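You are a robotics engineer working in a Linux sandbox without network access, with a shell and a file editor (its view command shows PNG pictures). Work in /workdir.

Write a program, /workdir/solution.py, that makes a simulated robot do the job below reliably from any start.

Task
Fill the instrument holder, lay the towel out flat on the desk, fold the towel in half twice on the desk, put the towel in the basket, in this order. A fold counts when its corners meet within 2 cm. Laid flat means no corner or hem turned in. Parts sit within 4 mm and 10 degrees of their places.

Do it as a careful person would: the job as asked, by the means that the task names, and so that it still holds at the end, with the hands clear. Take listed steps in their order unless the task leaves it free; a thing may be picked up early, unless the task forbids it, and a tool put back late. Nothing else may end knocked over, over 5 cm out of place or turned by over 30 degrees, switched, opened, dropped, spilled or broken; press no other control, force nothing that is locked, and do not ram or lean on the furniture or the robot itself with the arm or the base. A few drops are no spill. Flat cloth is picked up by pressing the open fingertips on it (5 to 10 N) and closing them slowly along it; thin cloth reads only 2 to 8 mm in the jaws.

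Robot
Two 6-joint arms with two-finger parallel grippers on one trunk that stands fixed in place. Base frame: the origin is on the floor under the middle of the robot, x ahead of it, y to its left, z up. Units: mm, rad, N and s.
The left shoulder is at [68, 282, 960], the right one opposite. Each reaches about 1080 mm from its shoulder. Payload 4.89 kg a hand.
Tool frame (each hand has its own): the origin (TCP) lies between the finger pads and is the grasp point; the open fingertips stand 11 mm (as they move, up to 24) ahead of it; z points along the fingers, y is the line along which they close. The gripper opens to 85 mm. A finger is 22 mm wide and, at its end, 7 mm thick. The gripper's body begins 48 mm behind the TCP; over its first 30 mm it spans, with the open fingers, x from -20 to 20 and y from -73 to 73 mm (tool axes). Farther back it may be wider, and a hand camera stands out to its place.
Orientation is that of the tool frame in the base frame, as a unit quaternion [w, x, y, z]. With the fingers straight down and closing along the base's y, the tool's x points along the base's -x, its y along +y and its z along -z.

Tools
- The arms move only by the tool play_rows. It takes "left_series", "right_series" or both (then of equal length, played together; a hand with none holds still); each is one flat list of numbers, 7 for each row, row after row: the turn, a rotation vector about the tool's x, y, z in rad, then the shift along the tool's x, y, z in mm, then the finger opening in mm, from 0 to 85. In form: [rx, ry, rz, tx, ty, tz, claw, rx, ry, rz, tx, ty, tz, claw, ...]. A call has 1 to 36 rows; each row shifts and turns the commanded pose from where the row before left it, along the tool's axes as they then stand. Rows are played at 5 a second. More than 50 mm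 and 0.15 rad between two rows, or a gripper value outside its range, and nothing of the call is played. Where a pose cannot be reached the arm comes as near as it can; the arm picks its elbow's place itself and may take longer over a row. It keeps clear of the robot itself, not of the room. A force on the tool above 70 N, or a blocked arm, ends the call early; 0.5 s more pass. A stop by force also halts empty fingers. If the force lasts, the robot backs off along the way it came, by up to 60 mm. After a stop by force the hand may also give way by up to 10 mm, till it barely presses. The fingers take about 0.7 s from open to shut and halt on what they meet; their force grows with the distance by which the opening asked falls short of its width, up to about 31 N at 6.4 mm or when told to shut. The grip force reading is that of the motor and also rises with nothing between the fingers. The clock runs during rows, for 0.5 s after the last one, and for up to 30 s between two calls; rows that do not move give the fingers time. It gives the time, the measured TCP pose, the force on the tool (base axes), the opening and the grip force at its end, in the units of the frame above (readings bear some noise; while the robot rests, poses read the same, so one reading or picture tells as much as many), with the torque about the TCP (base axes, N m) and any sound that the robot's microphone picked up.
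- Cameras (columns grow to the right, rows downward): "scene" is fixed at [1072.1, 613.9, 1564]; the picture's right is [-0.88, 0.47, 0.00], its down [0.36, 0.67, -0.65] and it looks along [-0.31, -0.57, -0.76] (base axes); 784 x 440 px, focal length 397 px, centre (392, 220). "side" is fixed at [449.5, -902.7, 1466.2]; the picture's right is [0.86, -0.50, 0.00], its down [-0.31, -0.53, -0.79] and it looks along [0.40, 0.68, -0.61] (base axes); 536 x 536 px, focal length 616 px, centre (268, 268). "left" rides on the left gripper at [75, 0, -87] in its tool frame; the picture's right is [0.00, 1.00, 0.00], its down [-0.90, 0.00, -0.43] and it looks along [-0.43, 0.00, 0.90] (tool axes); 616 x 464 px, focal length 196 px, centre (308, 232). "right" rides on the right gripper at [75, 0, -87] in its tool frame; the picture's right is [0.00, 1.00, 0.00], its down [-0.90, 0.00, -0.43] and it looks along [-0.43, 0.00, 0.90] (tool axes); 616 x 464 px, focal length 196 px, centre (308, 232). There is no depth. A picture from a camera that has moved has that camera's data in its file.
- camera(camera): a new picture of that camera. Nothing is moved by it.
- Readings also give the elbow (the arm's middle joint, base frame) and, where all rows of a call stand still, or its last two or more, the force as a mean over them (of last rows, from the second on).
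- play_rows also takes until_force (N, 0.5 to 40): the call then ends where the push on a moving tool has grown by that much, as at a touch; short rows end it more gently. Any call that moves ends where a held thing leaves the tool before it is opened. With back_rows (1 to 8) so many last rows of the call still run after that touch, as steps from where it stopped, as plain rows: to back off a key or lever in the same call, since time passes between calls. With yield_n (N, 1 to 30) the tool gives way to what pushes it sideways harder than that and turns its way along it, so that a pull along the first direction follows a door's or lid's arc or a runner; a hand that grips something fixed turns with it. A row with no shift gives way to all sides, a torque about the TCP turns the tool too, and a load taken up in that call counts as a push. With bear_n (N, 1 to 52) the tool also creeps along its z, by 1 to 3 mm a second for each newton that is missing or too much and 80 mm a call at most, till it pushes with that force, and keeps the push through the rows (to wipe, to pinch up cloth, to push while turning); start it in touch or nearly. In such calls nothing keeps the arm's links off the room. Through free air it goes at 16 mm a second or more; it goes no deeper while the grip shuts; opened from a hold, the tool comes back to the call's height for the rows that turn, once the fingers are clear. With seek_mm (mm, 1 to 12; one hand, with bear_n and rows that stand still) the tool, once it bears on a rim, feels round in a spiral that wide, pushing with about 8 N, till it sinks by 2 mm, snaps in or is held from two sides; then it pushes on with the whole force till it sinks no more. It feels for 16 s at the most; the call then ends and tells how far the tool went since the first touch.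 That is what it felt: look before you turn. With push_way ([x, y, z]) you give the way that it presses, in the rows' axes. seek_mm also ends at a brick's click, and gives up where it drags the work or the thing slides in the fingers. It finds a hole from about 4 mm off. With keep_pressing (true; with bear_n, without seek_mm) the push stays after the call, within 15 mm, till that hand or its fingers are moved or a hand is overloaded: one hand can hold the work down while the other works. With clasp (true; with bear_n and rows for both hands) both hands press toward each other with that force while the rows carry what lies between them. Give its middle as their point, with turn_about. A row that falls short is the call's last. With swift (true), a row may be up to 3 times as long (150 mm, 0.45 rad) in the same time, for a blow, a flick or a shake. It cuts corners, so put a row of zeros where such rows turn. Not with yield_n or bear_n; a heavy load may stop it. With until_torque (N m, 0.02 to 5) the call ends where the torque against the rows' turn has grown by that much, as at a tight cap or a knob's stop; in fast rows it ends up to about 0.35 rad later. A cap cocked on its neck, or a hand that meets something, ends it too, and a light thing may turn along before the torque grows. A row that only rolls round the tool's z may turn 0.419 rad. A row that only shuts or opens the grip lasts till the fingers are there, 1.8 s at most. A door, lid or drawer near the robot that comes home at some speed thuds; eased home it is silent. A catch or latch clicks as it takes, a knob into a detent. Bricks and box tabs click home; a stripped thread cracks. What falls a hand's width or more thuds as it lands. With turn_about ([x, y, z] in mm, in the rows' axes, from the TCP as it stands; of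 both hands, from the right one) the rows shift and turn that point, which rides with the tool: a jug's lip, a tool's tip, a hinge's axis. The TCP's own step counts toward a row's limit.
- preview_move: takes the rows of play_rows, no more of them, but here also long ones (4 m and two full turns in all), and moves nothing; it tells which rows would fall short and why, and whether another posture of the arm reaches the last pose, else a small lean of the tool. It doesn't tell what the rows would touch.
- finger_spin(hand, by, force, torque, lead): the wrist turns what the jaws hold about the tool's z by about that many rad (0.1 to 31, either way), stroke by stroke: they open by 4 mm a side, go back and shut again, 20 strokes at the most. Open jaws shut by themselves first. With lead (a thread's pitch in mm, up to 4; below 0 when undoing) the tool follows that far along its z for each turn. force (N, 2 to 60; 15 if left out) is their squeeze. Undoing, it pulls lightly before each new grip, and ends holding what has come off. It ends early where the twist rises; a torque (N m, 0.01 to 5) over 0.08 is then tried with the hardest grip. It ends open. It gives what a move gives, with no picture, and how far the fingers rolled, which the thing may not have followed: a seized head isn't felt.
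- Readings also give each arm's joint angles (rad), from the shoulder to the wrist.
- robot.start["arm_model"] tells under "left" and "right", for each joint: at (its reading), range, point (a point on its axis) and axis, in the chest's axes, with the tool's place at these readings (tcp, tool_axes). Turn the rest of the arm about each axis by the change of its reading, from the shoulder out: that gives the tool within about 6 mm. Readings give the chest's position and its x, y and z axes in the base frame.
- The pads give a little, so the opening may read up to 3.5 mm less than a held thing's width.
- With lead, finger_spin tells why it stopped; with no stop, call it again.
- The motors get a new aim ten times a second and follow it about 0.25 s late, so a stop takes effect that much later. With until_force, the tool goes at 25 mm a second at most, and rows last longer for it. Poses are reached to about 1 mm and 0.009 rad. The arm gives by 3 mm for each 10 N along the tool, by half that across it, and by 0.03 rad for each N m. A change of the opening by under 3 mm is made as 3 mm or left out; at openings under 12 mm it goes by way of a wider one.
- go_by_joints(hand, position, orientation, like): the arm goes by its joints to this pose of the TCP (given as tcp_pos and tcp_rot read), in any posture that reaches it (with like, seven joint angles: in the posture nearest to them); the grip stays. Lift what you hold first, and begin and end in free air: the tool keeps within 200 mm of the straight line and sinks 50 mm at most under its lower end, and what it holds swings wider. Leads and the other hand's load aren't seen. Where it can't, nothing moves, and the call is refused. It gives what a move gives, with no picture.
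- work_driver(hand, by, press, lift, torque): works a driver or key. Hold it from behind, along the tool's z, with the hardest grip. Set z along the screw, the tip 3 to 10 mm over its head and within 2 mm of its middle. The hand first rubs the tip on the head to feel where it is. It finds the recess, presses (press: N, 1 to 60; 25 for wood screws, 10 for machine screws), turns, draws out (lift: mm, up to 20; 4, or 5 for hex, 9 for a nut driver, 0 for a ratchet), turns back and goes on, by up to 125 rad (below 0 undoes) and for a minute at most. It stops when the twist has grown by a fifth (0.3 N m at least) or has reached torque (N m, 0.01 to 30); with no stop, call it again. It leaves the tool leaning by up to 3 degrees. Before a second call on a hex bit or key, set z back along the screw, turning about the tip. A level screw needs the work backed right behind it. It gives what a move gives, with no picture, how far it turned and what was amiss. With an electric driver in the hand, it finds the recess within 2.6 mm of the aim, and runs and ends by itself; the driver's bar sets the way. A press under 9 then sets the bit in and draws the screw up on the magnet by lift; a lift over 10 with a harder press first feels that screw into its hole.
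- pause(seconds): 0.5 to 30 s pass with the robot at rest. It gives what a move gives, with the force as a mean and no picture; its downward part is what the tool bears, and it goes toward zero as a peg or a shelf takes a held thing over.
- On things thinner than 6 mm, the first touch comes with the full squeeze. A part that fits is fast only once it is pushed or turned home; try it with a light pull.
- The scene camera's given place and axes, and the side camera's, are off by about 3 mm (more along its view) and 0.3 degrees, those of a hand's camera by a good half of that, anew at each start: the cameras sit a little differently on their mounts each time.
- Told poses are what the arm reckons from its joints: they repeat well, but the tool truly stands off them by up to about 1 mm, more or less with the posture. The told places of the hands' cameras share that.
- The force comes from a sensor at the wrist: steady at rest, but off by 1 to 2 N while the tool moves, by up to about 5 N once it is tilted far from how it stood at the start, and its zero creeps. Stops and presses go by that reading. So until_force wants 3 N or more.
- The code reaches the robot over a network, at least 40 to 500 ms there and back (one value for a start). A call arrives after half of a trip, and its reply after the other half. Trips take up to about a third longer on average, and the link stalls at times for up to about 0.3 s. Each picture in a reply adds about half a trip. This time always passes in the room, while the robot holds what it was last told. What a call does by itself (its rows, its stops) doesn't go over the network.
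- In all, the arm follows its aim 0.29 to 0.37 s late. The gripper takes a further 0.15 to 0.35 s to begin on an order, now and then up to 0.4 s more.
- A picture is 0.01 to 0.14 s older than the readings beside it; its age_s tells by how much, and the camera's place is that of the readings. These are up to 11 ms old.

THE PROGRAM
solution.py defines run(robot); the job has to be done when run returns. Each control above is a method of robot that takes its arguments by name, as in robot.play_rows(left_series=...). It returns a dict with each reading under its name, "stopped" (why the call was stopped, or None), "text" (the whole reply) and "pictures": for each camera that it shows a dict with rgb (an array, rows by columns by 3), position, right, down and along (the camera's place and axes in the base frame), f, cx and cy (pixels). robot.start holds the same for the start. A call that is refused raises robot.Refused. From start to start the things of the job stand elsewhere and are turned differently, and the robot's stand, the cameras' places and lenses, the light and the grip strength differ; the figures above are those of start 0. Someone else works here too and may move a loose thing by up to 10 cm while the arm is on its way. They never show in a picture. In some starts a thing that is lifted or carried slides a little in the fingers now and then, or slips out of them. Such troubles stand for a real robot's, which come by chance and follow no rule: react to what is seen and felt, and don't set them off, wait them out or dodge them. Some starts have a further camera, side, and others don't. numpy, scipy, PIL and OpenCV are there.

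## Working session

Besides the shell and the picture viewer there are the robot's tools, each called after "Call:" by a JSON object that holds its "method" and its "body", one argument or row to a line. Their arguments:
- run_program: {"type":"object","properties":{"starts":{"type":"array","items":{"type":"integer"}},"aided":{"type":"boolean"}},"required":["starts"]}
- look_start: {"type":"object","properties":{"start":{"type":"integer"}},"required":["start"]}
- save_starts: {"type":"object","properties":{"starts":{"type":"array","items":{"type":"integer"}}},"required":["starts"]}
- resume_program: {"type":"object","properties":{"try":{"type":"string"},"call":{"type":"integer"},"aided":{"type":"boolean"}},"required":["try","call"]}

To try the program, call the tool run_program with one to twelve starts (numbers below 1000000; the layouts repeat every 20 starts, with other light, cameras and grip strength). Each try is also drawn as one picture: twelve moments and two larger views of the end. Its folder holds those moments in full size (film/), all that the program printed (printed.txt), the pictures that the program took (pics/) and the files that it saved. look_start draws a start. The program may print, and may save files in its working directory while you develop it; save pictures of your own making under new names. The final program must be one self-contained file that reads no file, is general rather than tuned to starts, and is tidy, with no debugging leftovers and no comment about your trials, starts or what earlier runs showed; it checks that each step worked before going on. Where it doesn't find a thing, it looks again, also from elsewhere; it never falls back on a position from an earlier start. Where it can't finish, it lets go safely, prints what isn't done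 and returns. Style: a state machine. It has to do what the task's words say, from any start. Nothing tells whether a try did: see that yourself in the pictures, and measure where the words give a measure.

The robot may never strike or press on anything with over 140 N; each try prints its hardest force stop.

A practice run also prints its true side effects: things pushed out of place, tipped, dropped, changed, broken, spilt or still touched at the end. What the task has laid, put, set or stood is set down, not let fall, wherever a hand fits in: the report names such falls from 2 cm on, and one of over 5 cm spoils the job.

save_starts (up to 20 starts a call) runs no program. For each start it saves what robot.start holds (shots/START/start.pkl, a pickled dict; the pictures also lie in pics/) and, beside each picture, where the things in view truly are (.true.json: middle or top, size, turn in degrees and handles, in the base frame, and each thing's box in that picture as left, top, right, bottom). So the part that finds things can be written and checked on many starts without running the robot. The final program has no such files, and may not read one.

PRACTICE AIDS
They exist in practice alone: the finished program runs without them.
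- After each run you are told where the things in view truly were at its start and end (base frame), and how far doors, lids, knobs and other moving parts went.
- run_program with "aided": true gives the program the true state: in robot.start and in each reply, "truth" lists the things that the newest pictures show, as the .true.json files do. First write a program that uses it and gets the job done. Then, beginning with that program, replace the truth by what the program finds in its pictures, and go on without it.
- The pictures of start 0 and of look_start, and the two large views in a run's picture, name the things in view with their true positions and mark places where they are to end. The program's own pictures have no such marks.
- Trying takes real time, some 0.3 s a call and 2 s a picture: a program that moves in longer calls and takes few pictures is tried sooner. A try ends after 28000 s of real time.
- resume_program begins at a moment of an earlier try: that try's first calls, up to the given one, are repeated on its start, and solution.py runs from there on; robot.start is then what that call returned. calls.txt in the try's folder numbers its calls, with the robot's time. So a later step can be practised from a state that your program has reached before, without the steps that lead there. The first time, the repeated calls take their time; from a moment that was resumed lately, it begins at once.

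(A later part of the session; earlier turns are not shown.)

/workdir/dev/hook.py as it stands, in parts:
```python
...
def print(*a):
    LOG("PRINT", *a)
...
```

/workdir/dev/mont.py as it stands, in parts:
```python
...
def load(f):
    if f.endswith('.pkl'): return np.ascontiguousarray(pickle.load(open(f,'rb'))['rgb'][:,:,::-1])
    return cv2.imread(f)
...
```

```bash
cd /workdir; cat src/35_cloth.py src/45_desk.py; cat dev/build.py dev/sub.py dev/hook.py
```

```text
# ------------------------------------------------------------------ the towel in pictures

class Corner:
    """A tip of the towel's outline.  'merit' is high for a clean, square corner of one layer."""

    def __init__(self, place, edges, merit):
        self.place, self.edges, self.merit = place, edges, merit
        self.inward = unit(edges[0] + edges[1])


def fit_line(points):
    """A point of the best line through the points, and its direction from first to last."""
    middle = points.mean(0)
    way = np.linalg.svd(points - middle, full_matrices=False)[2][0]
    return middle, way if way @ (points[-1] - points[0]) > 0 else -way


def crossing(first, second):
    (a, u), (b, v) = first, second
    return a + u * ((b - a) @ across(v)) / (u @ across(v) or 1e-6)


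class Cloth:
    """The towel's outline in one picture, laid on the level z."""
    length, width = 450.0, 298.0
    spacing = 2.0

    def __init__(self, view, z, hidden=()):
        """hidden: corner points of things that may hide the towel, or be taken for it."""
        self.view, self.z = view, z
        self.free = view.free.copy()
        for thing in hidden:
            self.free *= 1 - view.shadow(thing, grow=2)
        red = view.colour("towel") * self.free
        _, labels, stats, _ = cv2.connectedComponentsWithStats(
            cv2.morphologyEx(np.uint8(red > 0.5), cv2.MORPH_OPEN, np.ones((3, 3))))
        if len(stats) < 2 or stats[1:, 4].max() < 500:
            raise Setback("the towel is not in view")
        near = ndimage.binary_dilation(labels == 1 + stats[1:, 4].argmax(), iterations=3)
        fine = cv2.resize(red * near, None, fx=3, fy=3, interpolation=cv2.INTER_LINEAR)
        contours = cv2.findContours(np.uint8(fine > 0.5), cv2.RETR_EXTERNAL, cv2.CHAIN_APPROX_NONE)[0]
        points = view.on_plane((max(contours, key=len)[:, 0] - 1) / 3, z)[:, :2].clip(-2500, 2500)
        points = ndimage.gaussian_filter1d(points, 1.5, axis=0, mode="wrap")
        self.area = (across(points) * np.roll(points, -1, 0)).sum() / 2
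        if self.area < 0:
            self.area, points = -self.area, points[::-1]
        run = np.r_[0, np.cumsum(dist(points[1:], points[:-1]))]
        marks = np.arange(0, run[-1], self.spacing)
        self.outline = np.stack([np.interp(marks, run, values) for values in points.T], 1)
        self.sure = sample(cv2.erode(self.free, np.ones((7, 7)), borderValue=0),
                           view.project(at(self.outline, z))) > 0.5
        moments = cv2.moments(np.float32(self.outline))
        self.middle = np.array([moments["m10"], moments["m01"]]) / moments["m00"]

    def stretch(self, index, first, last):
        """Indices of the outline from 'first' to 'last' mm after the given point."""
        return (index + np.linspace(first, last, 1 + int(abs(last - first) / self.spacing))
                / self.spacing).round().astype(int) % len(self.outline)

    def roughness(self, place, edges):
        """How much the shading varies just inside a corner: folds and other layers show."""
        steps = np.arange(7.0, 44.0, 3.0)
        inside = [place + a * edges[0] + b * edges[1] for a in steps for b in steps if a + b < 54]
        return np.std(sample(self.view.light, self.view.project(at(inside, self.z))))

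    def corners(self):
        """The tips of the outline, the most corner-like first."""
        shift = int(22 / self.spacing)
        before, after = (unit(np.roll(self.outline, way * shift, 0) - self.outline) for way in (1, -1))
        angle = np.arctan2((across(after) * before).sum(1), (after * before).sum(1)) % (2 * np.pi)
        sharpest = ndimage.minimum_filter1d(angle, 2 * shift + 1, mode="wrap")
        found = []
        for index in np.flatnonzero((angle == sharpest) & (angle < 2.45)):
            if not self.sure[self.stretch(index, -20, 20)].all():
                continue
            lines = [fit_line(self.outline[self.stretch(index, 6 * way, 30 * way)]) for way in (-1, 1)]
            place, edges = crossing(*lines), [way for _, way in lines]
            blunt = dist(self.outline, place).min()
            straight = []
            for way, (point, edge) in zip((-1, 1), lines):
                off = abs((self.outline[self.stretch(index, 0, 120 * way)] - point) @ across(edge))
                run = np.arange(len(off)) * self.spacing
                straight.append(run[(run > 8) & (off > 2.5 + 0.12 * run)].min(initial=120))
            merit = (ramp(abs(np.arccos(edges[0] @ edges[1]) - 1.53), 0.85, 0.15)
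                     * ramp(blunt, 14, 4) * ramp(min(straight), 0, 60)
                     * (0.3 + 0.7 * ramp(self.roughness(place, edges), 0.22, 0.05)))
            found.append(Corner(place if blunt < 5 else self.outline[index], edges, merit))
        return sorted(found, key=lambda corner: -corner.merit)

    def tip(self, outward):
        """The corner that lies farthest this way; blur rounds it off a little in the picture."""
        return self.outline[(self.outline @ outward - 1e4 * ~self.sure).argmax()] + 1.5 * unit(outward)

    def quad(self):
        """Four corners, anticlockwise from the near right one, and how far the outline strays.

        Returns the corners, how much of each is missing, and the largest bulge or dent of a side.
        """
        box = hull_of(cv2.boxPoints(cv2.minAreaRect(np.float32(self.outline))).astype(float))
        outward = unit(unit(box - np.roll(box, 1, 0)) + unit(box - np.roll(box, -1, 0)))
        outward = np.roll(outward, -outward.sum(1).argmin(), 0)
        tips = (self.outline @ outward.T).argmax(0)
        corners = np.array([
            crossing(*(fit_line(self.outline[self.stretch(index, 16 * way, 90 * way)]) for way in (-1, 1)))
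            for index in tips])
        missing = np.array([dist(self.outline, corner).min() for corner in corners])
        astray = dist(corners, self.outline[tips]) > 45  # the sides are too ragged to tell where they meet
        corners[astray], missing[astray] = self.outline[tips[astray]], 45
        return corners, missing, abs(outside(self.outline, corners)).max()
# ------------------------------------------------------------ what is known of the desk

class Desk:
    """The desk and the places of the things on it, as last seen."""

    def __init__(self, rig):
        self.rig = rig
        self.z = 740.0  # any desk's usual height, until this one has been felt
        self.edge = self.holder = self.basket = None
        self.loose = []      # the parts outside their pockets
        self.heap = []       # the crumpled towel, as a thing
        self.filled = set()  # numbers of the pockets that hold their part

    def things(self, but=()):
        """Corner points of the convex pieces of all that stands on the desk."""
        placed = [(part.kind.shape, part.place) for part in self.loose]
        placed += [(Holder.kinds[number].shape, Holder.seat(self.holder, number)) for number in self.filled]
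        placed += [(Holder.shape, self.holder), (Basket.walls, self.basket)]
        return [apply(place, piece) for shape, place in placed
                if place is not None and all(place is not other for other in but) for piece in shape.pieces]

    def free_spot(self, near):
        """A place with room all round, well within the left hand's reach."""
        spots = Grid((self.edge + 90, -50), (self.edge + 250, 450), 15).xy.reshape(-1, 2)
        room = np.min([outside(spots, hull_of(thing)) for thing in self.things() + self.heap], 0)
        return spots[(np.minimum(room, 100) - 0.05 * dist(spots, near)).argmax()]

    def sweep(self, attempt=0):
        """Pictures from high above the left half of the desk; each attempt sees it from elsewhere."""
        x, z, yaw = ((800, 1000, 0.0), (780, 1060, -0.6), (820, 1030, 0.6))[attempt % 3]
        views = []
        for y in sorted((420, 200, -20), reverse=bool(self.rig.where("left")[1] > 200)):
            self.rig.claw["left"] = OPEN
            self.rig.travel({"left": pose((x, y, z), pointing(yaw))}, self.z + 180)
            views.append(self.rig.look("left"))
        return views

    def circle_holder(self, yaws):
        """Close pictures of the holder from these sides."""
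        rig, views = self.rig, []
        rig.claw["left"] = OPEN
        for yaw in yaws:
            above = at(self.holder[:2, 3] + 35 * towards(yaw) - (35, 0), self.z + 160)
            rig.travel({"left": rig.arms["left"].leaned(pose(above, pointing(yaw)))}, self.z + 160)
            views.append(rig.look("left"))
        return views

    def find_holder(self, views, spread=(6, 6, 0, 0, 0, 0.1)):
        """Update the holder's pose; search the whole desk if it is not where it was."""
        model = Holder(self.filled)
        agreement = 0
        if self.holder is not None:
            place, agreement = fit_pose(views, model, self.holder, spread)
        if agreement < 0.5:
            place, agreement = fit_pose(views, model, spot_holder(views, LEFT_HALF, self.z, self.filled), spread)
        LOG("holder", place[:3, 3], np.degrees(heading(place[:, 0])), agreement)  #DBG
        if agreement < 0.4:
            raise Setback("the holder is not in view")
        self.holder = place

    def find_basket(self, views):
        place, agreement = spot_basket(views, RIGHT_HALF, self.z)
        LOG("basket", place[:3, 3], np.degrees(heading(place[:, 0])), agreement)  #DBG
        if agreement < 0.4:
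            raise Setback("the basket is not in view")
        self.basket = place

    def find_parts(self, views, strays=False):
        """Update the loose parts, and the bulk of the towel, which they are to be carried clear of."""
        self.loose = spot_parts(views, LEFT_HALF, self.holder, self.filled, strays)
        red = LEFT_HALF.colour(views, "towel", self.z + 20) > 0.8
        red &= outside(LEFT_HALF.xy, footprint(self.holder, box_outline(*Holder.size))) > 0
        bulk = LEFT_HALF.xy[ndimage.binary_erosion(red, iterations=6)]
        self.heap = [at(bulk, self.z + 55)] if len(bulk) > 100 else []

    def feel_height(self, views):
        """Touch a bare spot of the desk with the shut fingers."""
        rig = self.rig
        bare = ndimage.binary_closing(LEFT_HALF.colour(views, "desk", self.z) > 0.8, iterations=1)
        for thing in self.things():
            bare &= outside(LEFT_HALF.xy, hull_of(thing)) > 10
        room = np.minimum(ndimage.distance_transform_edt(bare) * LEFT_HALF.step, 70)
        room[dist(LEFT_HALF.xy, rig.arms["left"].base) > 870] = 0
        spot = LEFT_HALF.xy.reshape(-1, 2)[(room - 0.02 * dist(LEFT_HALF.xy, self.holder[:3, 3])).argmax()]
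        space, hand = Space(self.things()), hand_points(0)
        goal = max((pose(at(spot, self.z + fingertip(0)), pointing(yaw)) for yaw in (0, 0.8, -0.8, 1.6, -1.6)),
                   key=lambda option: space.room(apply(option, hand)))
        rig.claw["left"] = 0.0
        rig.travel({"left": shifted(goal, 30 * UP)}, self.z + 180)
        if not rig.go("left", shifted(goal, -20 * UP), step=3, until_force=4):
            raise Setback("the desk was not felt")
        rig.rest()
        z = rig.where("left")[2] - fingertip(0)
        LOG("touch", spot, "seen z", self.z, "felt", z, rig.force("left"))  #DBG
        rig.go("left", at_height(goal, self.z + 160))
        if abs(z - self.z) > 15:
            raise Setback("something other than the desk was felt")
        self.z, self.holder = z, at_height(self.holder, z)

    def survey(self, attempt):
        """State: find the holder and the desk's height, and how the left camera sits on its mount."""
        rig = self.rig
        views = self.sweep(attempt)
        self.find_holder(views, (6, 6, 10, 0, 0, 0.1))
        self.z = self.holder[2, 3]
        self.find_parts(views)
        self.feel_height(views)
        mount, holder, agreement = calibrate(views[1:2] + self.circle_holder((1.5, 0, -1.5, -2.6)), self.holder)
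        LOG("calibrated", mount[:3, 3], holder[:3, 3], agreement)  #DBG
        if agreement < 0.7:
            raise Setback("the pictures of the holder do not agree")
        rig.mount["left"], self.holder = mount, holder
        for view in views:
            view.camera = view.told @ mount
        self.edge = spot_edge(views, self.z)
        self.find_parts(views)
        LOG("edge", self.edge)  #DBG
        return "pick part"
import sys,glob,pickle,re
"""build.py final | build.py tail.py"""
src='\n\n'.join(open(f).read() for f in sorted(glob.glob('/workdir/src/*.py')))
if sys.argv[1]=='final':
    src=''.join(l for l in src.splitlines(True) if '#DBG' not in l)
else:
    am=pickle.load(open('/workdir/shots/0/start.pkl','rb'))['arm_model']
    src+=open('/workdir/dev/hook.py').read()+'ARM_MODEL = %r\n'%(am,)
    for f in sys.argv[1:]: src+=open(f).read() if f.endswith('.py') else f+'\n'
compile(src,'s','exec'); open('/workdir/solution.py','w').write(src); print(len(src.splitlines()),'lines')
def sub(f,a,b):
    f='/workdir/'+f; s=open(f).read(); assert s.count(a)==1,(f,a,s.count(a)); open(f,'w').write(s.replace(a,b))
def between(f,a,z,b):
    f='/workdir/'+f; s=open(f).read(); assert s.count(a)==1,(f,a,s.count(a)); i=s.index(a); j=s.index(z,i+1) if z else len(s); open(f,'w').write(s[:i]+b+s[j:])

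# ======================= dev hook (not in the final file)
import os, pickle, builtins, time, traceback
np.set_printoptions(precision=1, suppress=True, linewidth=200)
START = int(os.getcwd().split("start")[-1].split("_")[0].split("/")[0]) if "start" in os.getcwd() else -1
def LOG(*a):
    with open("log.txt", "a") as f: builtins.print(*[round(float(x), 2) if isinstance(x, (float, np.floating)) else x for x in a], file=f)
_print = builtins.print
def print(*a):
    LOG("PRINT", *a)
class Spy:
    def __init__(s, robot):
        s.r, s.Refused, s.n, s.calls, s.truth = robot, robot.Refused, 0, 0, {}
        s.start = dict(robot.start)
        if "arm_model" not in s.start: s.start["arm_model"] = ARM_MODEL
        s.last = s.start; s.note(s.start); s.rig = None; s.t0 = time.time()
    def note(s, r):
        names = {}
        for t in r.get("truth") or []: names.setdefault(t["name"], []).append(t)
        s.truth.update(names); s.fresh = names
    def __getattr__(s, name):
        def call(**kw):
            r = getattr(s.r, name)(**kw); s.calls += 1
            if "left_tcp_pos" in r: s.last = r
            hands = [h for h in SIDE if h + "_series" in kw] or list(SIDE)
            opts = {k: v for k, v in kw.items() if "series" not in k}
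            LOG("  #%d %s t=%.1f rt=%d" % (s.calls, name[:5], r.get("clock", -1), time.time() - s.t0), len(kw.get(hands[0] + "_series", [])) // 7, opts or "",
                *["%s %s F%s w%s" % (h[0].upper(), r[h + "_tcp_pos"], r.get(h + "_mean force", r[h + "_force"]), r[h + "_grip_width"]) for h in hands if h + "_tcp_pos" in r], r["stopped"] or "")
            with open("texts.txt", "a") as f: f.write("#%d %s\n" % (s.calls, r["text"]))
            return r
        return call
    def camera(s, camera):
        r = s.r.camera(camera=camera); s.n += 1; s.calls += 1; s.note(r)
        p = dict(r["pictures"][camera]); p["truth"] = r.get("truth"); p["cam"] = camera
        p["state"] = {k: v for k, v in s.last.items() if k not in ("pictures", "text", "truth", "arm_model")}
        if s.rig and camera in SIDE:
            tool = s.rig.tool(camera)
            p["position"] = apply(tool, s.rig.eye.setdefault(camera, apply(inverse(tool), p["position"]))); p["mount"] = s.rig.mount[camera]
        pickle.dump(p, open("s%03d_%s.pkl" % (s.n, camera), "wb"))
        LOG("  #%d snap s%03d_%s" % (s.calls, s.n, camera), *[(t["own_corners"], t["lies_open"], t["top_z"]) for t in r.get("truth") or [] if t["name"] == "towel" and SHOW_TOWEL])
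        return r
SHOW_TOWEL = True
SPY = []
def ERR(kind, place):
    ts = SPY[0].fresh.get(kind.name) if SPY else None
    if not ts: return None
    c = apply(place, [0, 0, ts[0]["size"][2] / 2]); t = min(ts, key=lambda t: dist(t["centre"], c))
    return np.r_[c - t["centre"], 0 if len(kind.turns) > 2 else (np.degrees(heading(place[:, 0])) - t["yaw"] + 90) % 180 - 90, t["tilt"]]
def GAPS():
    t = SPY[0].fresh.get("towel")
    if not t: return None
    C = np.array(t[0]["own_corners"]); d = sorted((round(float(np.linalg.norm(a - b))), round(float(dist(a, b)))) for a, b in itertools.combinations(C, 2))
    return [x for x in d if x[0] < 100], C.astype(int).tolist()
TOPPLE = {}
LIMIT, TOWEL_ONLY, FORCE, AFTER = 1e9, (), (), 1e9
def run(robot):
    SPY.append(Spy(robot)); job = Job(SPY[0]); state = "survey"
    try:
        if START % 20 in TOWEL_ONLY:
            t = SPY[0].truth["instrument holder"][0]; d = job.desk
            d.edge, d.holder, state = 593.0, upright(t["centre"], 740, np.radians(t["yaw"])), "find basket"
            find = job.towel.find_basket
            def f(n):
                s = find(n); job.towel.lane = -135; return s
            job.states[state] = (f,) + job.states[state][1:]
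        check = job.towel.check_basket
        def g(n):
            global LIMIT
            LIMIT = min(LIMIT, job.rig.reading["clock"] + AFTER); s = check(n)
            if START in FORCE and n == 0: raise Setback("forced")
            return s
        job.states["check basket"] = (g,) + job.states["check basket"][1:]
        h = job.holder; done = []; place = h.place; fetches = h.fetches
        def p(n):
            mode = TOPPLE.get(START)
            if mode and h.kind.name == mode[0] and not done:
                done.append(1)
                if mode[1] is None:
                    h.carry(h.over_pocket(h.depth + 14)); raise Setback("forced aside")
                T = pose(at(job.desk.free_spot(job.rig.where("left")), 800), h.rest) @ inverse(h.held); h.carry(T)
                T = pose(T[:3, 3], turn(-0.85 * T[:3, 1] * np.sign(T[0, 0]) * -1) @ T[:3, :3]); job.rig.go("left", T)
                return "set part down"
            return place(n)
        def f2(part, space):
            mode = TOPPLE.get(START); once = mode and mode[1] and len(done) == 1 and part.place[2, 2] < 0.7
            if once: done.append(2)
            return [(s + (100 if once and abs(g.width - mode[1]) < 5 else 0), g) for s, g in fetches(part, space)]
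        h.fetches = f2; job.states["place part"] = (p,) + job.states["place part"][1:]
        job.run(state)
    except Exception: print(traceback.format_exc()[-700:])
def CLOSE(w, corners):
    w.rig.claw.update(left=OPEN, right=OPEN)
    w.rig.travel({h: w.tip(h, corners[i] + (-10, 0), 110) for h, i in (("left", 2), ("right", 1))}, 0)
    for h in SIDE: w.rig.look(h); LOG("close")
def PEEK(w):
    w.rig.robot.camera(camera="scene"); LOG("peek")
```

```bash
cd /workdir; ls; ls runs 2>/dev/null | tail -30; cat dev/st.sh; cat dev/raw.py; cat dev/pics.py
```

```text
dev
pics
runs
shots
solution.py
src
start0
v
023_start85
023_start87
023_start91
023_start96
023_start97
023_start99
024_start101
024_start102
024_start103
024_start104
024_start105
024_start107
024_start108
024_start109
024_start111
024_start112
024_start116
024_start118
025_start102
025_start109
025_start111
025_start113
025_start114
025_start115
025_start117
025_start118
025_start119
025_start120
025_start121
025_start123
for d in "$@"; do echo -n "== ${d: -3} "; awk '/STATE find basket 0/{p=1} p' $d/log.txt | grep -E "^(STATE|PRINT|pinched|spread|clamped 1)" | grep -vE "STATE (find basket [1-9]|recover|check fold|check bas)" | awk '/^STATE/{printf "; %s@%d", ($2=="fold"||$2=="put"?$2:($2=="check"?"ck":$3)), $NF} /^PRINT/{printf " !%s", substr($0,index($0,":")+2,28)} /^pinched/{printf " %s%s", substr($2,1,1), $3} /^spread/{printf " g%d", $2} /^clamped/{printf " %s%s", $3,$4}'; echo; done
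"""raw.py cols scale files(pkl)..."""
exec(open('/workdir/dev/lib.py').read())
cols,sc=int(sys.argv[1]),float(sys.argv[2]); ims=[];lab=[]
for f in sys.argv[3:]:
    v=V(f); ims.append(np.uint8(255*(cv2.resize(v.bgr,None,fx=sc,fy=sc,interpolation=cv2.INTER_AREA)/255)**0.8)); lab.append(f.split('start')[-1][:-4])
mont(ims,cols,'/workdir/v/a.png',lab)
"""pics.py 'regex of log line following the snap' cols scale mode dirs..."""
exec(open('/workdir/dev/lib.py').read())
import re
pat,cols,step,mode=sys.argv[1],int(sys.argv[2]),float(sys.argv[3]),sys.argv[4]; ims=[];lab=[]
for d in sys.argv[5:]:
    last=None
    for l in open(d+'/log.txt'):
        m=re.search(r'snap (\S+)',l)
        if m: last=m.group(1)
        elif last and re.search(pat,l):
            v=V(f'{d}/{last}.pkl'); C=np.array(tr(v,'towel')[0]['own_corners']) if tr(v,'towel') else np.zeros((0,3))
            if mode=='raw': im=cv2.resize(v.bgr,None,fx=1/step,fy=1/step,interpolation=cv2.INTER_AREA); px=v.project(C)/step
            else:
                b=[float(x) for x in mode.split(',')]; g=Grid(b[:2],b[2:],step); im=np.ascontiguousarray(sample(v.bgr,v.project(at(g.xy,745)))[::-1,::-1])
                px=np.array(im.shape[1::-1])-1-g.cells(v.on_plane(v.project(C),745))
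            im=np.uint8(255*(im/255)**0.75)
            for i,p in enumerate(px): cv2.circle(im,tuple(int(x) for x in p),2,(255,255,0),-1); cv2.putText(im,str(i),(int(p[0])+3,int(p[1])-3),0,0.4,(255,255,0),1)
            ims.append(im); lab.append(d.split('start')[-1]+' '+last[:4]); last=None
mont(ims,cols,'/workdir/v/a.png',lab)
```

```bash
cd /workdir; grep -n -E "in hand|^holder|STATE|PRINT|plan|insert|proud" runs/025_start111/log.txt | cut -c1-200 | sed -n 1,110p
```

```text
1:STATE survey 0 0.0
8:holder [942.5 233.4 737.2] 2.26 1.0
40:STATE pick part 0 41.6
41:plan tone block 8.75 lean 17.19 38 62
51:STATE place part 0 58.5
54:in hand tone block [ 0.5 -0.  -0.1] 0.97 foot [ 0.1 -0.   0.5] err [-0.3  0.8  0.1 -0.5  0. ] [-0.2  0.8 -0.4 -0.5  0. ]
55:holder [938.8 233.  739.6] 2.16 0.98
58:insert tone block (0, 0) -0.53 [ 0.  -0.1  3. ]
61:STATE pick part 1 72.4
62:plan cowbell 8.98 lean 0.08 42 66
72:STATE place part 1 87.0
74:PRINT place part: a move ended early: stopped in row 9 (left hand): the held thing left the tool; the commanded pose is now the measured one
75:STATE put part aside 0 89.6
77:STATE set part down 0 95.7
80:STATE check holder 0 99.0
87:holder [939.1 232.  739.6] 2.23 0.97
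92:holder [939.  232.2 739.6] 2.24 1.0
104:STATE pick part 2 117.2
105:plan cowbell 11.3 lean 0.08 72 85.0
115:STATE place part 2 151.3
118:in hand cowbell [-0.2 -0.1 -0.5] 0.83 foot [-0.3  0.  -0.2] err [-0.3  1.1 -0.6  0.2  0. ] [-0.3  0.9 -0.4  0.2  0. ]
119:holder [938.8 232.2 739.6] 2.21 0.91
122:insert cowbell (0, 0) 0.14 [-1.2  0.3  1. ]
125:STATE pick part 3 164.6
126:plan pitch pipe 9.54 lean 17.19 53 77
136:STATE place part 3 179.5
139:in hand pitch pipe [-0.  -0.1  0. ] 0.97 foot [-0.1  0.  -0. ] err [0.  0.8 0.2 0.  1. ] [0.1 0.8 0.3 0.  1. ]
140:holder [939.5 231.1 739.6] 2.26 0.93
143:insert pitch pipe (0, 0) 2.67 [-0.6 -0.3  1.6]
148:proud 2 1.85 room 25.0
150:STATE pick part 4 199.3
151:plan hand bell 10.75 lean 8.59 15 39
161:STATE place part 4 210.4
164:in hand hand bell [0.5 0.  0.1] 0.87 foot [0.2 0.  0.5] err [-0.6  0.6 -0.9  0.   0. ] [-0.6  0.6 -1.4  0.   0. ]
165:holder [938.8 232.3 739.6] 2.21 1.0
168:insert hand bell (0, 0) -0.38 [-0.2 -0.6  2.5]
171:STATE pick part 5 223.2
172:plan tube shaker 10.61 lean 8.59 36 60
182:STATE place part 5 235.8
185:in hand tube shaker [0.1 0.  0.4] 0.94 foot [ 0.3 -0.   0. ] err [-0.9  0.3 -0.   0.   1. ] [-1.   0.3 -0.1  0.   1. ]
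186:holder [939.8 232.6 739.6] 2.26 0.98
189:insert tube shaker (0, 0) 0.01 [-0.8 -0.1  2.5]
192:STATE pick part 6 250.5
193:plan tube shaker 8.89 lean 17.19 36 60
203:STATE place part 6 263.6
206:in hand tube shaker [-1.8 -0.  -0. ] 0.28 foot [-0.6  0.  -1.7] err [-14.   25.    6.4   0.   59. ] [-13.9  25.    8.1   0.   59. ]
207:holder [957.3 266.6 739.6] 14.25 0.88
210:in hand tube shaker [-1.  -0.   0.2] 0.21 foot [-0.2 -0.  -1. ] err [-18.9  21.3   5.4   0.   59. ] [-18.9  21.3   6.4   0.   59. ]
211:holder [957.5 266.8 739.6] 14.31 0.69
214:insert tube shaker (0, 0) 7.48 [-0.4  0.   0.2]
219:proud 5 -5.89 room 25.0
221:PRINT place part: the tube shaker rests on the rim of its pocket
222:STATE put part aside 1 289.7
223:STATE set part down 1 289.7
226:STATE check holder 1 292.6
233:holder [956.6 266.  739.6] 14.27 0.82
238:holder [956.9 266.7 739.6] 14.29 0.8
247:proud 0 1.7 room 25.0
251:proud 1 2.1 room 23.59
255:proud 2 1.13 room 14.16
259:proud 3 1.0 room 25.0
263:proud 4 1.06 room 24.92
267:proud 5 -6.12 room 24.47
274:STATE pick part 7 351.7
275:plan tube shaker -24.98 lean 89.06 36 56
285:STATE put part aside 2 369.0
287:STATE set part down 2 376.6
291:STATE check holder 2 382.6
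298:holder [956.8 267.3 739.6] 14.26 0.98
303:holder [956.8 267.  739.6] 14.27 0.96
317:STATE pick part 8 401.9
318:plan tube shaker 3.52 lean 34.38 36 60
328:STATE place part 7 425.1
332:in hand tube shaker [0.2 0.  0. ] 0.45 foot [ 0.2 -0.   0.2] err [ -0.3   0.8   1.    0.  179. ] [ -0.3   0.8   0.8   0.  179. ]
333:holder [957.8 266.7 739.6] 14.33 0.6
336:insert tube shaker (0, 0) 1.31 [-0.6  1.3  1. ]
339:STATE pick part 9 443.2
340:STATE check holder 3 443.2
347:holder [956.5 267.2 739.6] 14.3 0.87
352:holder [956.6 266.8 739.6] 14.3 0.89
361:proud 0 1.8 room 25.0
365:proud 1 2.1 room 23.59
369:proud 2 1.03 room 14.16
373:proud 3 1.0 room 25.0
377:proud 4 1.36 room 24.92
379:STATE review 0 496.1
380:STATE find basket 0 496.1
389:STATE take corner 0 506.6
397:STATE take tail 0 522.8
411:STATE lay diagonal 0 558.6
421:STATE take neighbour 0 585.5
430:STATE lay flat 0 603.5
439:STATE check flat 0 628.1
443:STATE turn over 0 631.8
475:STATE check flat 1 693.5
487:STATE fold 0 713.9
515:STATE check fold 0 756.4
520:STATE fold 1 759.7
571:STATE check fold 1 840.9
576:STATE put in basket 0 844.2
618:STATE check basket 0 919.4
624:STATE check holder 4 922.5
631:holder [956.9 266.7 739.6] 14.25 0.91
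636:holder [957.  266.8 739.6] 14.3 0.89
643:STATE review 1 944.1
645:PRINT Done: the holder is filled and the folded towel lies in the basket.
```

```bash
cd /workdir; bash dev/st.sh runs/025_start*
```

```text
== 102 ; basket@270; corner@280 r4.0; tail@299 l4.0; diagonal@331 g539; neighbour@355 r4.3; flat@375 g247; ck@397 !the towel does not lie flat; corner@416 r3.6; tail@435 l4.0; diagonal@466 g537; neighbour@490 r3.6; flat@504 g252; ck@527; over@545 [2.3,2.3] g260; ck@592; fold@610 [2.3,2.3]; fold@651; put@716; ck@800; 1@821 !the holder is filled and the
== 109 ; basket@263; corner@274 r8.4; tail@287 l3.8; diagonal@319 g539; neighbour@345 r4.5; flat@360 g243; ck@383; over@386 [2.8,2.4] g262; ck@435; fold@453 [2.8,2.4]; fold@496; put@564; ck@640; 1@661 !the holder is filled and the
== 111 ; basket@496; corner@506 r7.6; tail@522 l4.3; diagonal@558 g537; neighbour@585 r4.3; flat@603 g255; ck@628; over@631 [2.9,2.9] g261; ck@693; fold@713 [2.9,2.9]; fold@759; put@844; ck@922; 1@944 !the holder is filled and the
== 113 ; basket@359; corner@368 r7.2; tail@387 l8.3; diagonal@420 g422; tail@431 l8.3; diagonal@470 g464; tail@482 l4.5; diagonal@522 g533; neighbour@549 r4.5; flat@564 g245; ck@588; over@591 [2.9,2.9] g260; ck@639; fold@658 [2.9,2.9]; fold@702; put@770; ck@844; 1@865 !the holder is filled and the
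== 114 ; basket@411; corner@423 r3.9; tail@439 l8.6; diagonal@474 g537; neighbour@501 r4.3; flat@517 g257; ck@543; over@547 [2.7,2.7] g263; ck@601; fold@637 [2.7,2.7]; fold@686; put@764; ck@849; 1@873 !the holder is filled and the
== 115 ; basket@374; corner@384 r4.3; tail@400 l4.0; diagonal@432 g538; neighbour@457 r4.3; flat@472 g259; ck@496; fold@499 [2.9,2.9]; fold@544; put@625; ck@702; 1@723 !the holder is filled and the
== 117 ; basket@279; corner@288 r8.8; tail@301 l7.7; diagonal@337 g464; tail@347 l6.6; diagonal@385 g496; tail@397 r4.5; diagonal@438 g509; neighbour@462; hands@471 r3.8; tail@501 l4.9; diagonal@540 g534; neighbour@566 r5.9; flat@585 g250; ck@607; over@611 [2.8,2.8] g261; ck@658; fold@676 [2.8,2.8]; fold@727; put@790; ck@861; 1@882 !the holder is filled and the
== 118 ; basket@233; corner@244 r4.0; tail@257 l5.2; diagonal@292 g491; tail@304 r4.0; diagonal@347 g501; neighbour@373; hands@382 r6.7; tail@413 l5.2; diagonal@453 g463; tail@464 r10.5; diagonal@502 g444; tail@514 r4.4; diagonal@553 g452; tail@564 l5.2; diagonal@605 g454; tail@616 r6.1; diagonal@659 g472; tail@670 l6.3; diagonal@714 g477; tail@726 r6.1; diagonal@765 g477; tail@777 l7.1; diagonal@816 g466; tail@828 r6.1; diagonal@871 g471; tail@883 l4.0; diagonal@922 g491; tail@934 r4.0; diagonal@979 g537; neighbour@1004 r4.0; flat@1020 g260; ck@1044; fold@1079 [2.3,2.3]; fold@1123; put@1192
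== 119 ; basket@292; corner@302 r4.5; tail@321 l3.5; diagonal@358 g536; neighbour@381 r6.6; flat@396 g237; ck@418 !the towel does not lie flat; corner@438 r3.8; tail@452 l4.5; diagonal@484 g537; neighbour@508 r3.8; flat@523 g260; ck@546; over@549 [2.4,2.8] g260; ck@608; fold@626 [2.8,2.8]; fold@669; put@734; ck@808; 1@829 !the holder is filled and the
== 120 ; basket@407; corner@417 r2.8; tail@432 l4.0; diagonal@466 g538; neighbour@495 r5.9; flat@511 g247; ck@534; over@538 [2.5,2.5] g261; ck@588; fold@607 [2.5,2.5]; fold@652; put@723; ck@818; 1@839 !the holder is filled and the
== 121 ; basket@332; corner@343 r4.7; tail@357 l4.3; diagonal@388 g419; tail@401 r6.2; diagonal@446 g525; neighbour@471; hands@480 r4.7; tail@509 l4.3; diagonal@547 g538; neighbour@570 r4.3; flat@585 g247; ck@606; over@610 [2.7,2.7] g258; ck@671; fold@689 [2.3,2.3]; fold@741; put@805; ck@876; 1@896 !the holder is filled and the
== 123 ; basket@233; corner@244 r8.4; tail@258 l4.4; diagonal@293 g514; tail@306 r4.0; diagonal@349 g539; neighbour@375 r4.0; flat@390 g244; ck@414; over@418 [2.7,2.7] g257; ck@467; fold@486 [2.3,2.7]; fold@542; put@624; ck@700; 1@721 !the holder is filled and the
```

```bash
cd /workdir; sed -n 190,216p runs/025_start111/log.txt | cut -c1-220; grep -n "^#1[0-9][0-9] " runs/025_start111/texts.txt | sed -n 1,2p | cut -c1-300; ls runs/025_start111 | head -80 | tr '\n' ' '
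```

```text
  #106 play_ t=249.1 rt=306 3  L [1000.3, 301.5, 807.9] F[-0.37, -0.03, 1.2] w45.5 
  #107 play_ t=250.5 rt=307 3  L [1000.0, 301.7, 842.3] F[-0.5, 0.0, 0.4] w45.5 
STATE pick part 6 250.5
plan tube shaker 8.89 lean 17.19 36 60
  #108 play_ t=254.4 rt=311 13  L [711.6, -37.9, 882.8] F[-0.75, -0.03, 0.46] w60.8 
  #109 snap s030_left ([[845.0, -211.0, 743.0], [902.0, -115.0, 754.0], [779.0, -109.0, 753.0], [634.0, -289.0, 744.0]], 0.22, 797.0)
refit tube shaker [-0.5  0.2] 0.97 err [-0.6  0.4 -0.4  0.   0. ]
  #110 play_ t=259.0 rt=315 4 {'until_force': 8} L [711.8, -37.9, 803.8] F[-0.4, 0.5, 1.0] w60.8 
  #111 snap s031_left ([[845.0, -211.0, 743.0], [902.0, -115.0, 754.0], [779.0, -109.0, 753.0], [634.0, -289.0, 744.0]], 0.22, 797.0)
refit tube shaker [-0.  -0.1] 0.89 err [-0.6  0.2 -0.4  0.   0. ]
  #112 play_ t=260.5 rt=317 1  L [711.3, -37.0, 802.8] F[-0.7, -0.1, 0.9] w60.8 
  #113 play_ t=262.4 rt=319 2  L [711.4, -37.0, 802.9] F[-0.61, 0.01, 0.87] w35.6 
  #114 play_ t=263.6 rt=321 1  L [711.3, -37.0, 802.9] F[-0.65, -0.01, 0.92] w35.6 
STATE place part 6 263.6
  #115 play_ t=270.1 rt=331 26  L [1001.5, 243.9, 836.7] F[-0.8, 0.9, 2.3] w35.6 
  #116 snap s032_left ([[845.0, -211.0, 743.0], [902.0, -115.0, 754.0], [779.0, -109.0, 753.0], [634.0, -289.0, 744.0]], 0.22, 797.0)
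in hand tube shaker [-1.8 -0.  -0. ] 0.28 foot [-0.6  0.  -1.7] err [-14.   25.    6.4   0.   59. ] [-13.9  25.    8.1   0.   59. ]
holder [957.3 266.6 739.6] 14.25 0.88
  #117 play_ t=275.9 rt=341 12  L [1016.9, 289.7, 835.7] F[-0.4, 0.5, 0.1] w35.6 
  #118 snap s033_left ([[845.0, -211.0, 743.0], [902.0, -115.0, 754.0], [779.0, -109.0, 753.0], [634.0, -289.0, 744.0]], 0.22, 797.0)
in hand tube shaker [-1.  -0.   0.2] 0.21 foot [-0.2 -0.  -1. ] err [-18.9  21.3   5.4   0.   59. ] [-18.9  21.3   6.4   0.   59. ]
holder [957.5 266.8 739.6] 14.31 0.69
  #119 play_ t=277.9 rt=344 3 {'until_force': 5} L [1016.6, 290.4, 827.5] F[-0.1, 0.8, 2.1] w35.6 
  #120 play_ t=280.3 rt=347 11 {'until_force': 4} L [1016.5, 290.8, 816.4] F[-0.4, 0.0, 0.2] w35.6 stopped in row 8 (left hand): the force on the tool changed by as much as was asked; the commanded pose now lies on the r
insert tube shaker (0, 0) 7.48 [-0.4  0.   0.2]
  #121 play_ t=282.1 rt=349 3  L [1016.5, 290.8, 817.5] F[-0.54, 0.2, 0.43] w46.4 
  #122 play_ t=283.6 rt=351 3  L [1017.2, 291.0, 851.7] F[-0.7, 0.1, 0.1] w46.4 
1495:#100 clock: 234.4
1517:#101 clock: 235.8
calls.txt film film.png log.txt pics printed.txt s001_left.pkl s002_left.pkl s003_left.pkl s004_left.pkl s005_left.pkl s006_left.pkl s007_left.pkl s008_left.pkl s009_left.pkl s010_left.pkl s011_left.pkl s012_left.pkl s013_left.pkl s014_left.pkl s015_left.pkl s016_left.pkl s017_left.pkl s018_left.pkl s019_left.pkl s020_left.pkl s021_left.pkl s022_left.pkl s023_left.pkl s024_left.pkl s025_left.pkl s026_left.pkl s027_left.pkl s028_left.pkl s029_left.pkl s030_left.pkl s031_left.pkl s032_left.pkl s033_left.pkl s034_left.pkl s035_left.pkl s036_left.pkl s037_left.pkl s038_left.pkl s039_left.pkl s040_left.pkl s041_left.pkl s042_left.pkl s043_left.pkl s044_left.pkl s045_left.pkl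 s046_left.pkl s047_left.pkl s048_left.pkl s049_left.pkl s050_left.pkl s051_left.pkl s052_left.pkl s053_left.pkl s054_right.pkl s055_right.pkl s056_right.pkl s057_right.pkl s058_left.pkl s059_right.pkl s060_right.pkl s061_right.pkl s062_right.pkl s063_right.pkl s064_right.pkl s065_right.pkl s066_right.pkl s067_right.pkl s068_left.pkl s069_right.pkl s070_left.pkl s071_right.pkl s072_right.pkl s073_right.pkl s074_right.pkl 
```

```bash
cd /workdir; python3 dev/raw.py 2 1 runs/025_start111/s029_left.pkl runs/025_start111/s030_left.pkl runs/025_start111/s031_left.pkl runs/025_start111/s032_left.pkl; python3 - <<'E'
import pickle
for n in (29,30,31,32):
    p=pickle.load(open('/workdir/runs/025_start111/s%03d_left.pkl'%n,'rb'))
    print(n,[(t['name'],t['centre'],t.get('yaw'),t.get('tilt')) for t in p['truth'] if t['name'] in('instrument holder','tube shaker','hand bell')])
E
```

```text
29 [('instrument holder', [940.0, 231.0, 751.0], 2.0, 0), ('hand bell', [914.0, 234.0, 792.0], -71.0, 0), ('tube shaker', [716.0, -40.0, 775.0], 178.0, 0), ('tube shaker', [1003.0, 301.0, 808.0], -86.0, 1)]
30 [('instrument holder', [940.0, 231.0, 751.0], 2.0, 0), ('hand bell', [914.0, 234.0, 792.0], -71.0, 0), ('tube shaker', [716.0, -40.0, 775.0], 178.0, 0), ('tube shaker', [1003.0, 300.0, 781.0], -86.0, 0)]
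31 [('instrument holder', [940.0, 231.0, 751.0], 2.0, 0), ('hand bell', [914.0, 234.0, 792.0], -71.0, 0), ('tube shaker', [716.0, -40.0, 775.0], 178.0, 0), ('tube shaker', [1003.0, 300.0, 781.0], -86.0, 0)]
32 [('instrument holder', [958.0, 266.0, 751.0], 14.0, 0), ('hand bell', [932.0, 263.0, 792.0], -59.0, 0), ('tube shaker', [1018.0, 215.0, 802.0], 166.0, 59), ('tube shaker', [1006.0, 346.0, 781.0], -74.0, 0)]
```

View /workdir/v/a.png

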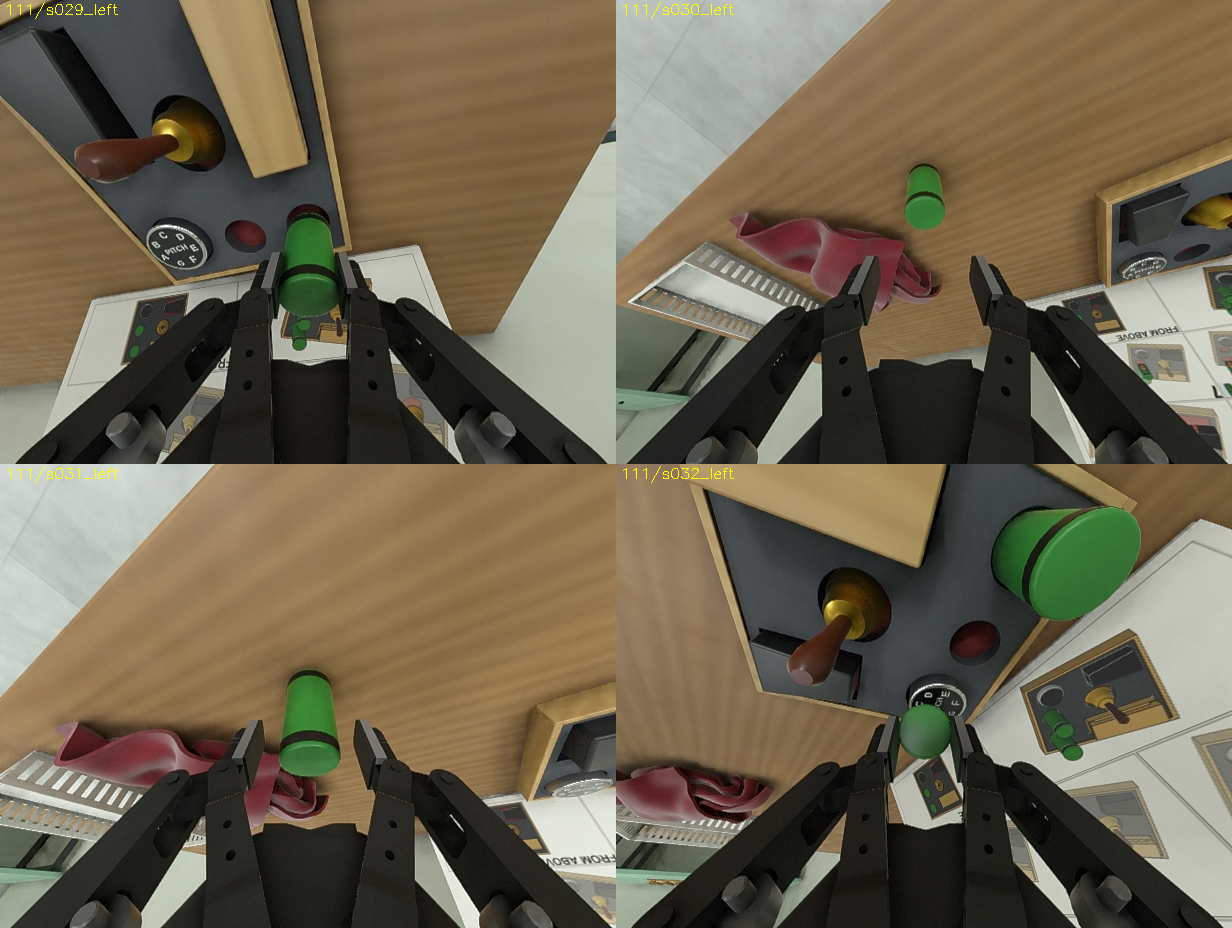

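```bash
cd /workdir; grep -H "^in hand" runs/02[2-5]_*/log.txt | python3 -c "
import sys,re
rows=[]
for l in sys.stdin:
    m=re.search(r'runs/(\S+)/log.txt:in hand (.*?) \[(.*?)\] (\S+) foot',l)
    rows.append((float(m.group(4)),l.strip().replace('/log.txt:in hand','')[5:]))
rows.sort()
print(len(rows))
for a,l in rows[:32]: print(re.sub(r'\s+',' ',l)[:170])
"; sed -n 1,351p src/30_rigid.py | grep -n "def seated" 
```

```text
350
025_start111 tube shaker [-1. -0. 0.2] 0.21 foot [-0.2 -0. -1. ] err [-18.9 21.3 5.4 0. 59. ] [-18.9 21.3 6.4 0. 59. ]
025_start111 tube shaker [-1.8 -0. -0. ] 0.28 foot [-0.6 0. -1.7] err [-14. 25. 6.4 0. 59. ] [-13.9 25. 8.1 0. 59. ]
025_start111 tube shaker [0.2 0. 0. ] 0.45 foot [ 0.2 -0. 0.2] err [ -0.3 0.8 1. 0. 179. ] [ -0.3 0.8 0.8 0. 179. ]
025_start120 cowbell [ 4.5 -0. -0. ] 0.47 foot [-0.3 0. 0.6] err [-8.8 1.2 -6.5 0.5 23. ] [-8.5 1.2 -7. 0.5 23. ]
024_start102 hand bell [0.2 0. 0. ] 0.51 foot [0. 0. 0.2] err [-11.4 4.5 2.2 0. 3. ] [-11.4 4.5 2. 0. 3. ]
025_start120 cowbell [ 4.6 0. -0. ] 0.51 foot [0.1 0. 0.1] err [-9. 0.9 -7.5 0.1 23. ] [-9.1 0.9 -7.6 0.1 23. ]
025_start120 cowbell [3.9 0.1 0.4] 0.52 foot [ 0.6 -0. 3.9] err [-9.3 1.3 -3. -0. 23. ] [-9.5 1.3 -6.9 -0. 23. ]
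024_start102 hand bell [0.1 0. 0.1] 0.54 foot [0.1 0. 0. ] err [-11.5 3.8 1.9 0. 3. ] [-11.6 3.8 1.9 0. 3. ]
024_start102 hand bell [0. 0. 0.2] 0.55 foot [0.2 0. 0. ] err [-10.9 3.5 2.1 0. 4. ] [-11. 3.5 2.1 0. 4. ]
024_start102 hand bell [ 3. 3.9 -0.3] 0.57 foot [3.6 0. 3. ] err [-7.5 3.9 5.6 0. 3. ] [-11.2 4.6 2.5 0. 3. ]
024_start102 hand bell [-0.1 -0. -0. ] 0.57 foot [-0.1 0. -0. ] err [-10.9 4.4 1.6 0. 3. ] [-10.9 4.4 1.6 0. 3. ]
024_start111 tone block [-1. -0. 0.1] 0.57 foot [-0.2 0. -0.9] err [ 0.4 0.4 -0.9 0.2 4. ] [0.4 0.4 0.1 0.2 4. ]
023_start72 tone block [ 2.6 -0.1 0.1] 0.59 foot [ 0.7 -0. 2.4] err [ 1.1 0.5 0.1 -0.3 3. ] [ 1.1 0.5 -2.5 -0.3 3. ]
024_start102 hand bell [-0. 0. 0.4] 0.59 foot [ 0.5 -0. -0.1] err [-10.9 4.4 2.1 0. 3. ] [-11.1 4.4 2.2 0. 3. ]
024_start102 hand bell [-2.4 4. 0.7] 0.59 foot [ 4.8 0. -2.4] err [ 1.2 1.9 -1.1 0. 2. ] [-3. 2.6 1.3 0. 2. ]
024_start102 hand bell [0. 0. 0.2] 0.59 foot [ 0.2 0. -0. ] err [-11. 4.4 1.7 0. 3. ] [-11.1 4.4 1.7 0. 3. ]
024_start101 cowbell [ 0.8 -0. 0.2] 0.63 foot [0.1 0. 0.8] err [ 0.2 -5.3 -2.9 -0.3 1. ] [ 0.2 -5.3 -3.7 -0.3 1. ]
024_start102 hand bell [0.3 0. 0.1] 0.63 foot [0.1 0. 0.3] err [-11.7 4.3 1.7 0. 4. ] [-11.7 4.3 1.4 0. 4. ]
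023_start96 tone block [-0.4 -0.1 0.2] 0.64 foot [ 0.1 -0. -0.4] err [-0.4 -1.1 0.2 -0.5 0. ] [-0.4 -1. 0.6 -0.5 0. ]
024_start101 cowbell [ 0. -0. 0.1] 0.64 foot [0. 0. 0.] err [ 0.6 -4.8 -4.3 -0.3 1. ] [ 0.6 -4.8 -4.3 -0.3 1. ]
024_start101 cowbell [ 3.1 0.1 -0.3] 0.64 foot [0. 0. 3.1] err [ 0.7 -4.5 0.1 -0.5 1. ] [ 0.6 -4.4 -3. -0.5 1. ]
024_start102 hand bell [-4.1 3.9 0.6] 0.65 foot [ 4.6 -0. -4.1] err [-3.7 3. 1.2 0. 3. ] [-7.8 3.7 5.3 0. 3. ]
022_start60 hand bell [0.6 0.1 0.3] 0.66 foot [ 0.4 -0. 0.6] err [-0.2 2.3 -2.2 0. 0. ] [-0.1 2.1 -2.7 0. 0. ]
022_start60 pitch pipe [ 2.6 -0.1 -0.1] 0.66 foot [-0.1 -0. 2.6] err [ 0.5 -0.1 0.1 0. 0. ] [ 0.6 -0.1 -2.5 0. 0. ]
024_start101 cowbell [-2.1 4. -0.2] 0.66 foot [ 3.9 -0. -2. ] err [ 0.4 -5.3 -3.6 -0.3 1. ] [-0.2 -1.4 -1.6 -0.3 1. ]
025_start120 tube shaker [1.5 0.2 0.4] 0.67 foot [0.5 0. 1.5] err [-0.1 0.5 4.1 0. 0. ] [-0.3 0.3 2.6 0. 0. ]
024_start101 cowbell [-0.2 -0. 0.1] 0.68 foot [ 0. 0. -0.2] err [ 0.8 -5. -3.5 0.2 2. ] [ 0.8 -5.1 -3.3 0.2 2. ]
023_start96 pitch pipe [ 0.6 0.1 -0.2] 0.69 foot [0.1 0. 0.6] err [-0.5 -0.8 -0.3 0. 0. ] [-0.6 -0.8 -0.9 0. 0. ]
025_start121 cowbell [3. 0. 0.2] 0.69 foot [-0.4 -0. 3. ] err [ 0.1 0.5 0.7 -0.3 4. ] [ 0. 0.5 -2.3 -0.3 4. ]
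024_start111 tone block [ 5.6 0.1 -0.3] 0.7 foot [ 1.7 -0. 5.3] err [0.5 0.9 0.5 0.1 7. ] [ 0.5 0.9 -5. 0.1 7. ]
025_start115 hand bell [-1.8 -0. 0.3] 0.7 foot [ 0.4 0. -1.8] err [ 0.1 -0.2 -0.4 0. 0. ] [-0. -0.2 1.4 0. 0. ]
025_start121 cowbell [2.9 0.1 0.4] 0.71 foot [ 0.2 0. -0.1] err [ 0.5 0.2 -1.7 0.3 4. ] [ 0.3 0.2 -1.6 0.3 4. ]
344:def seated(views, holder, number):
```

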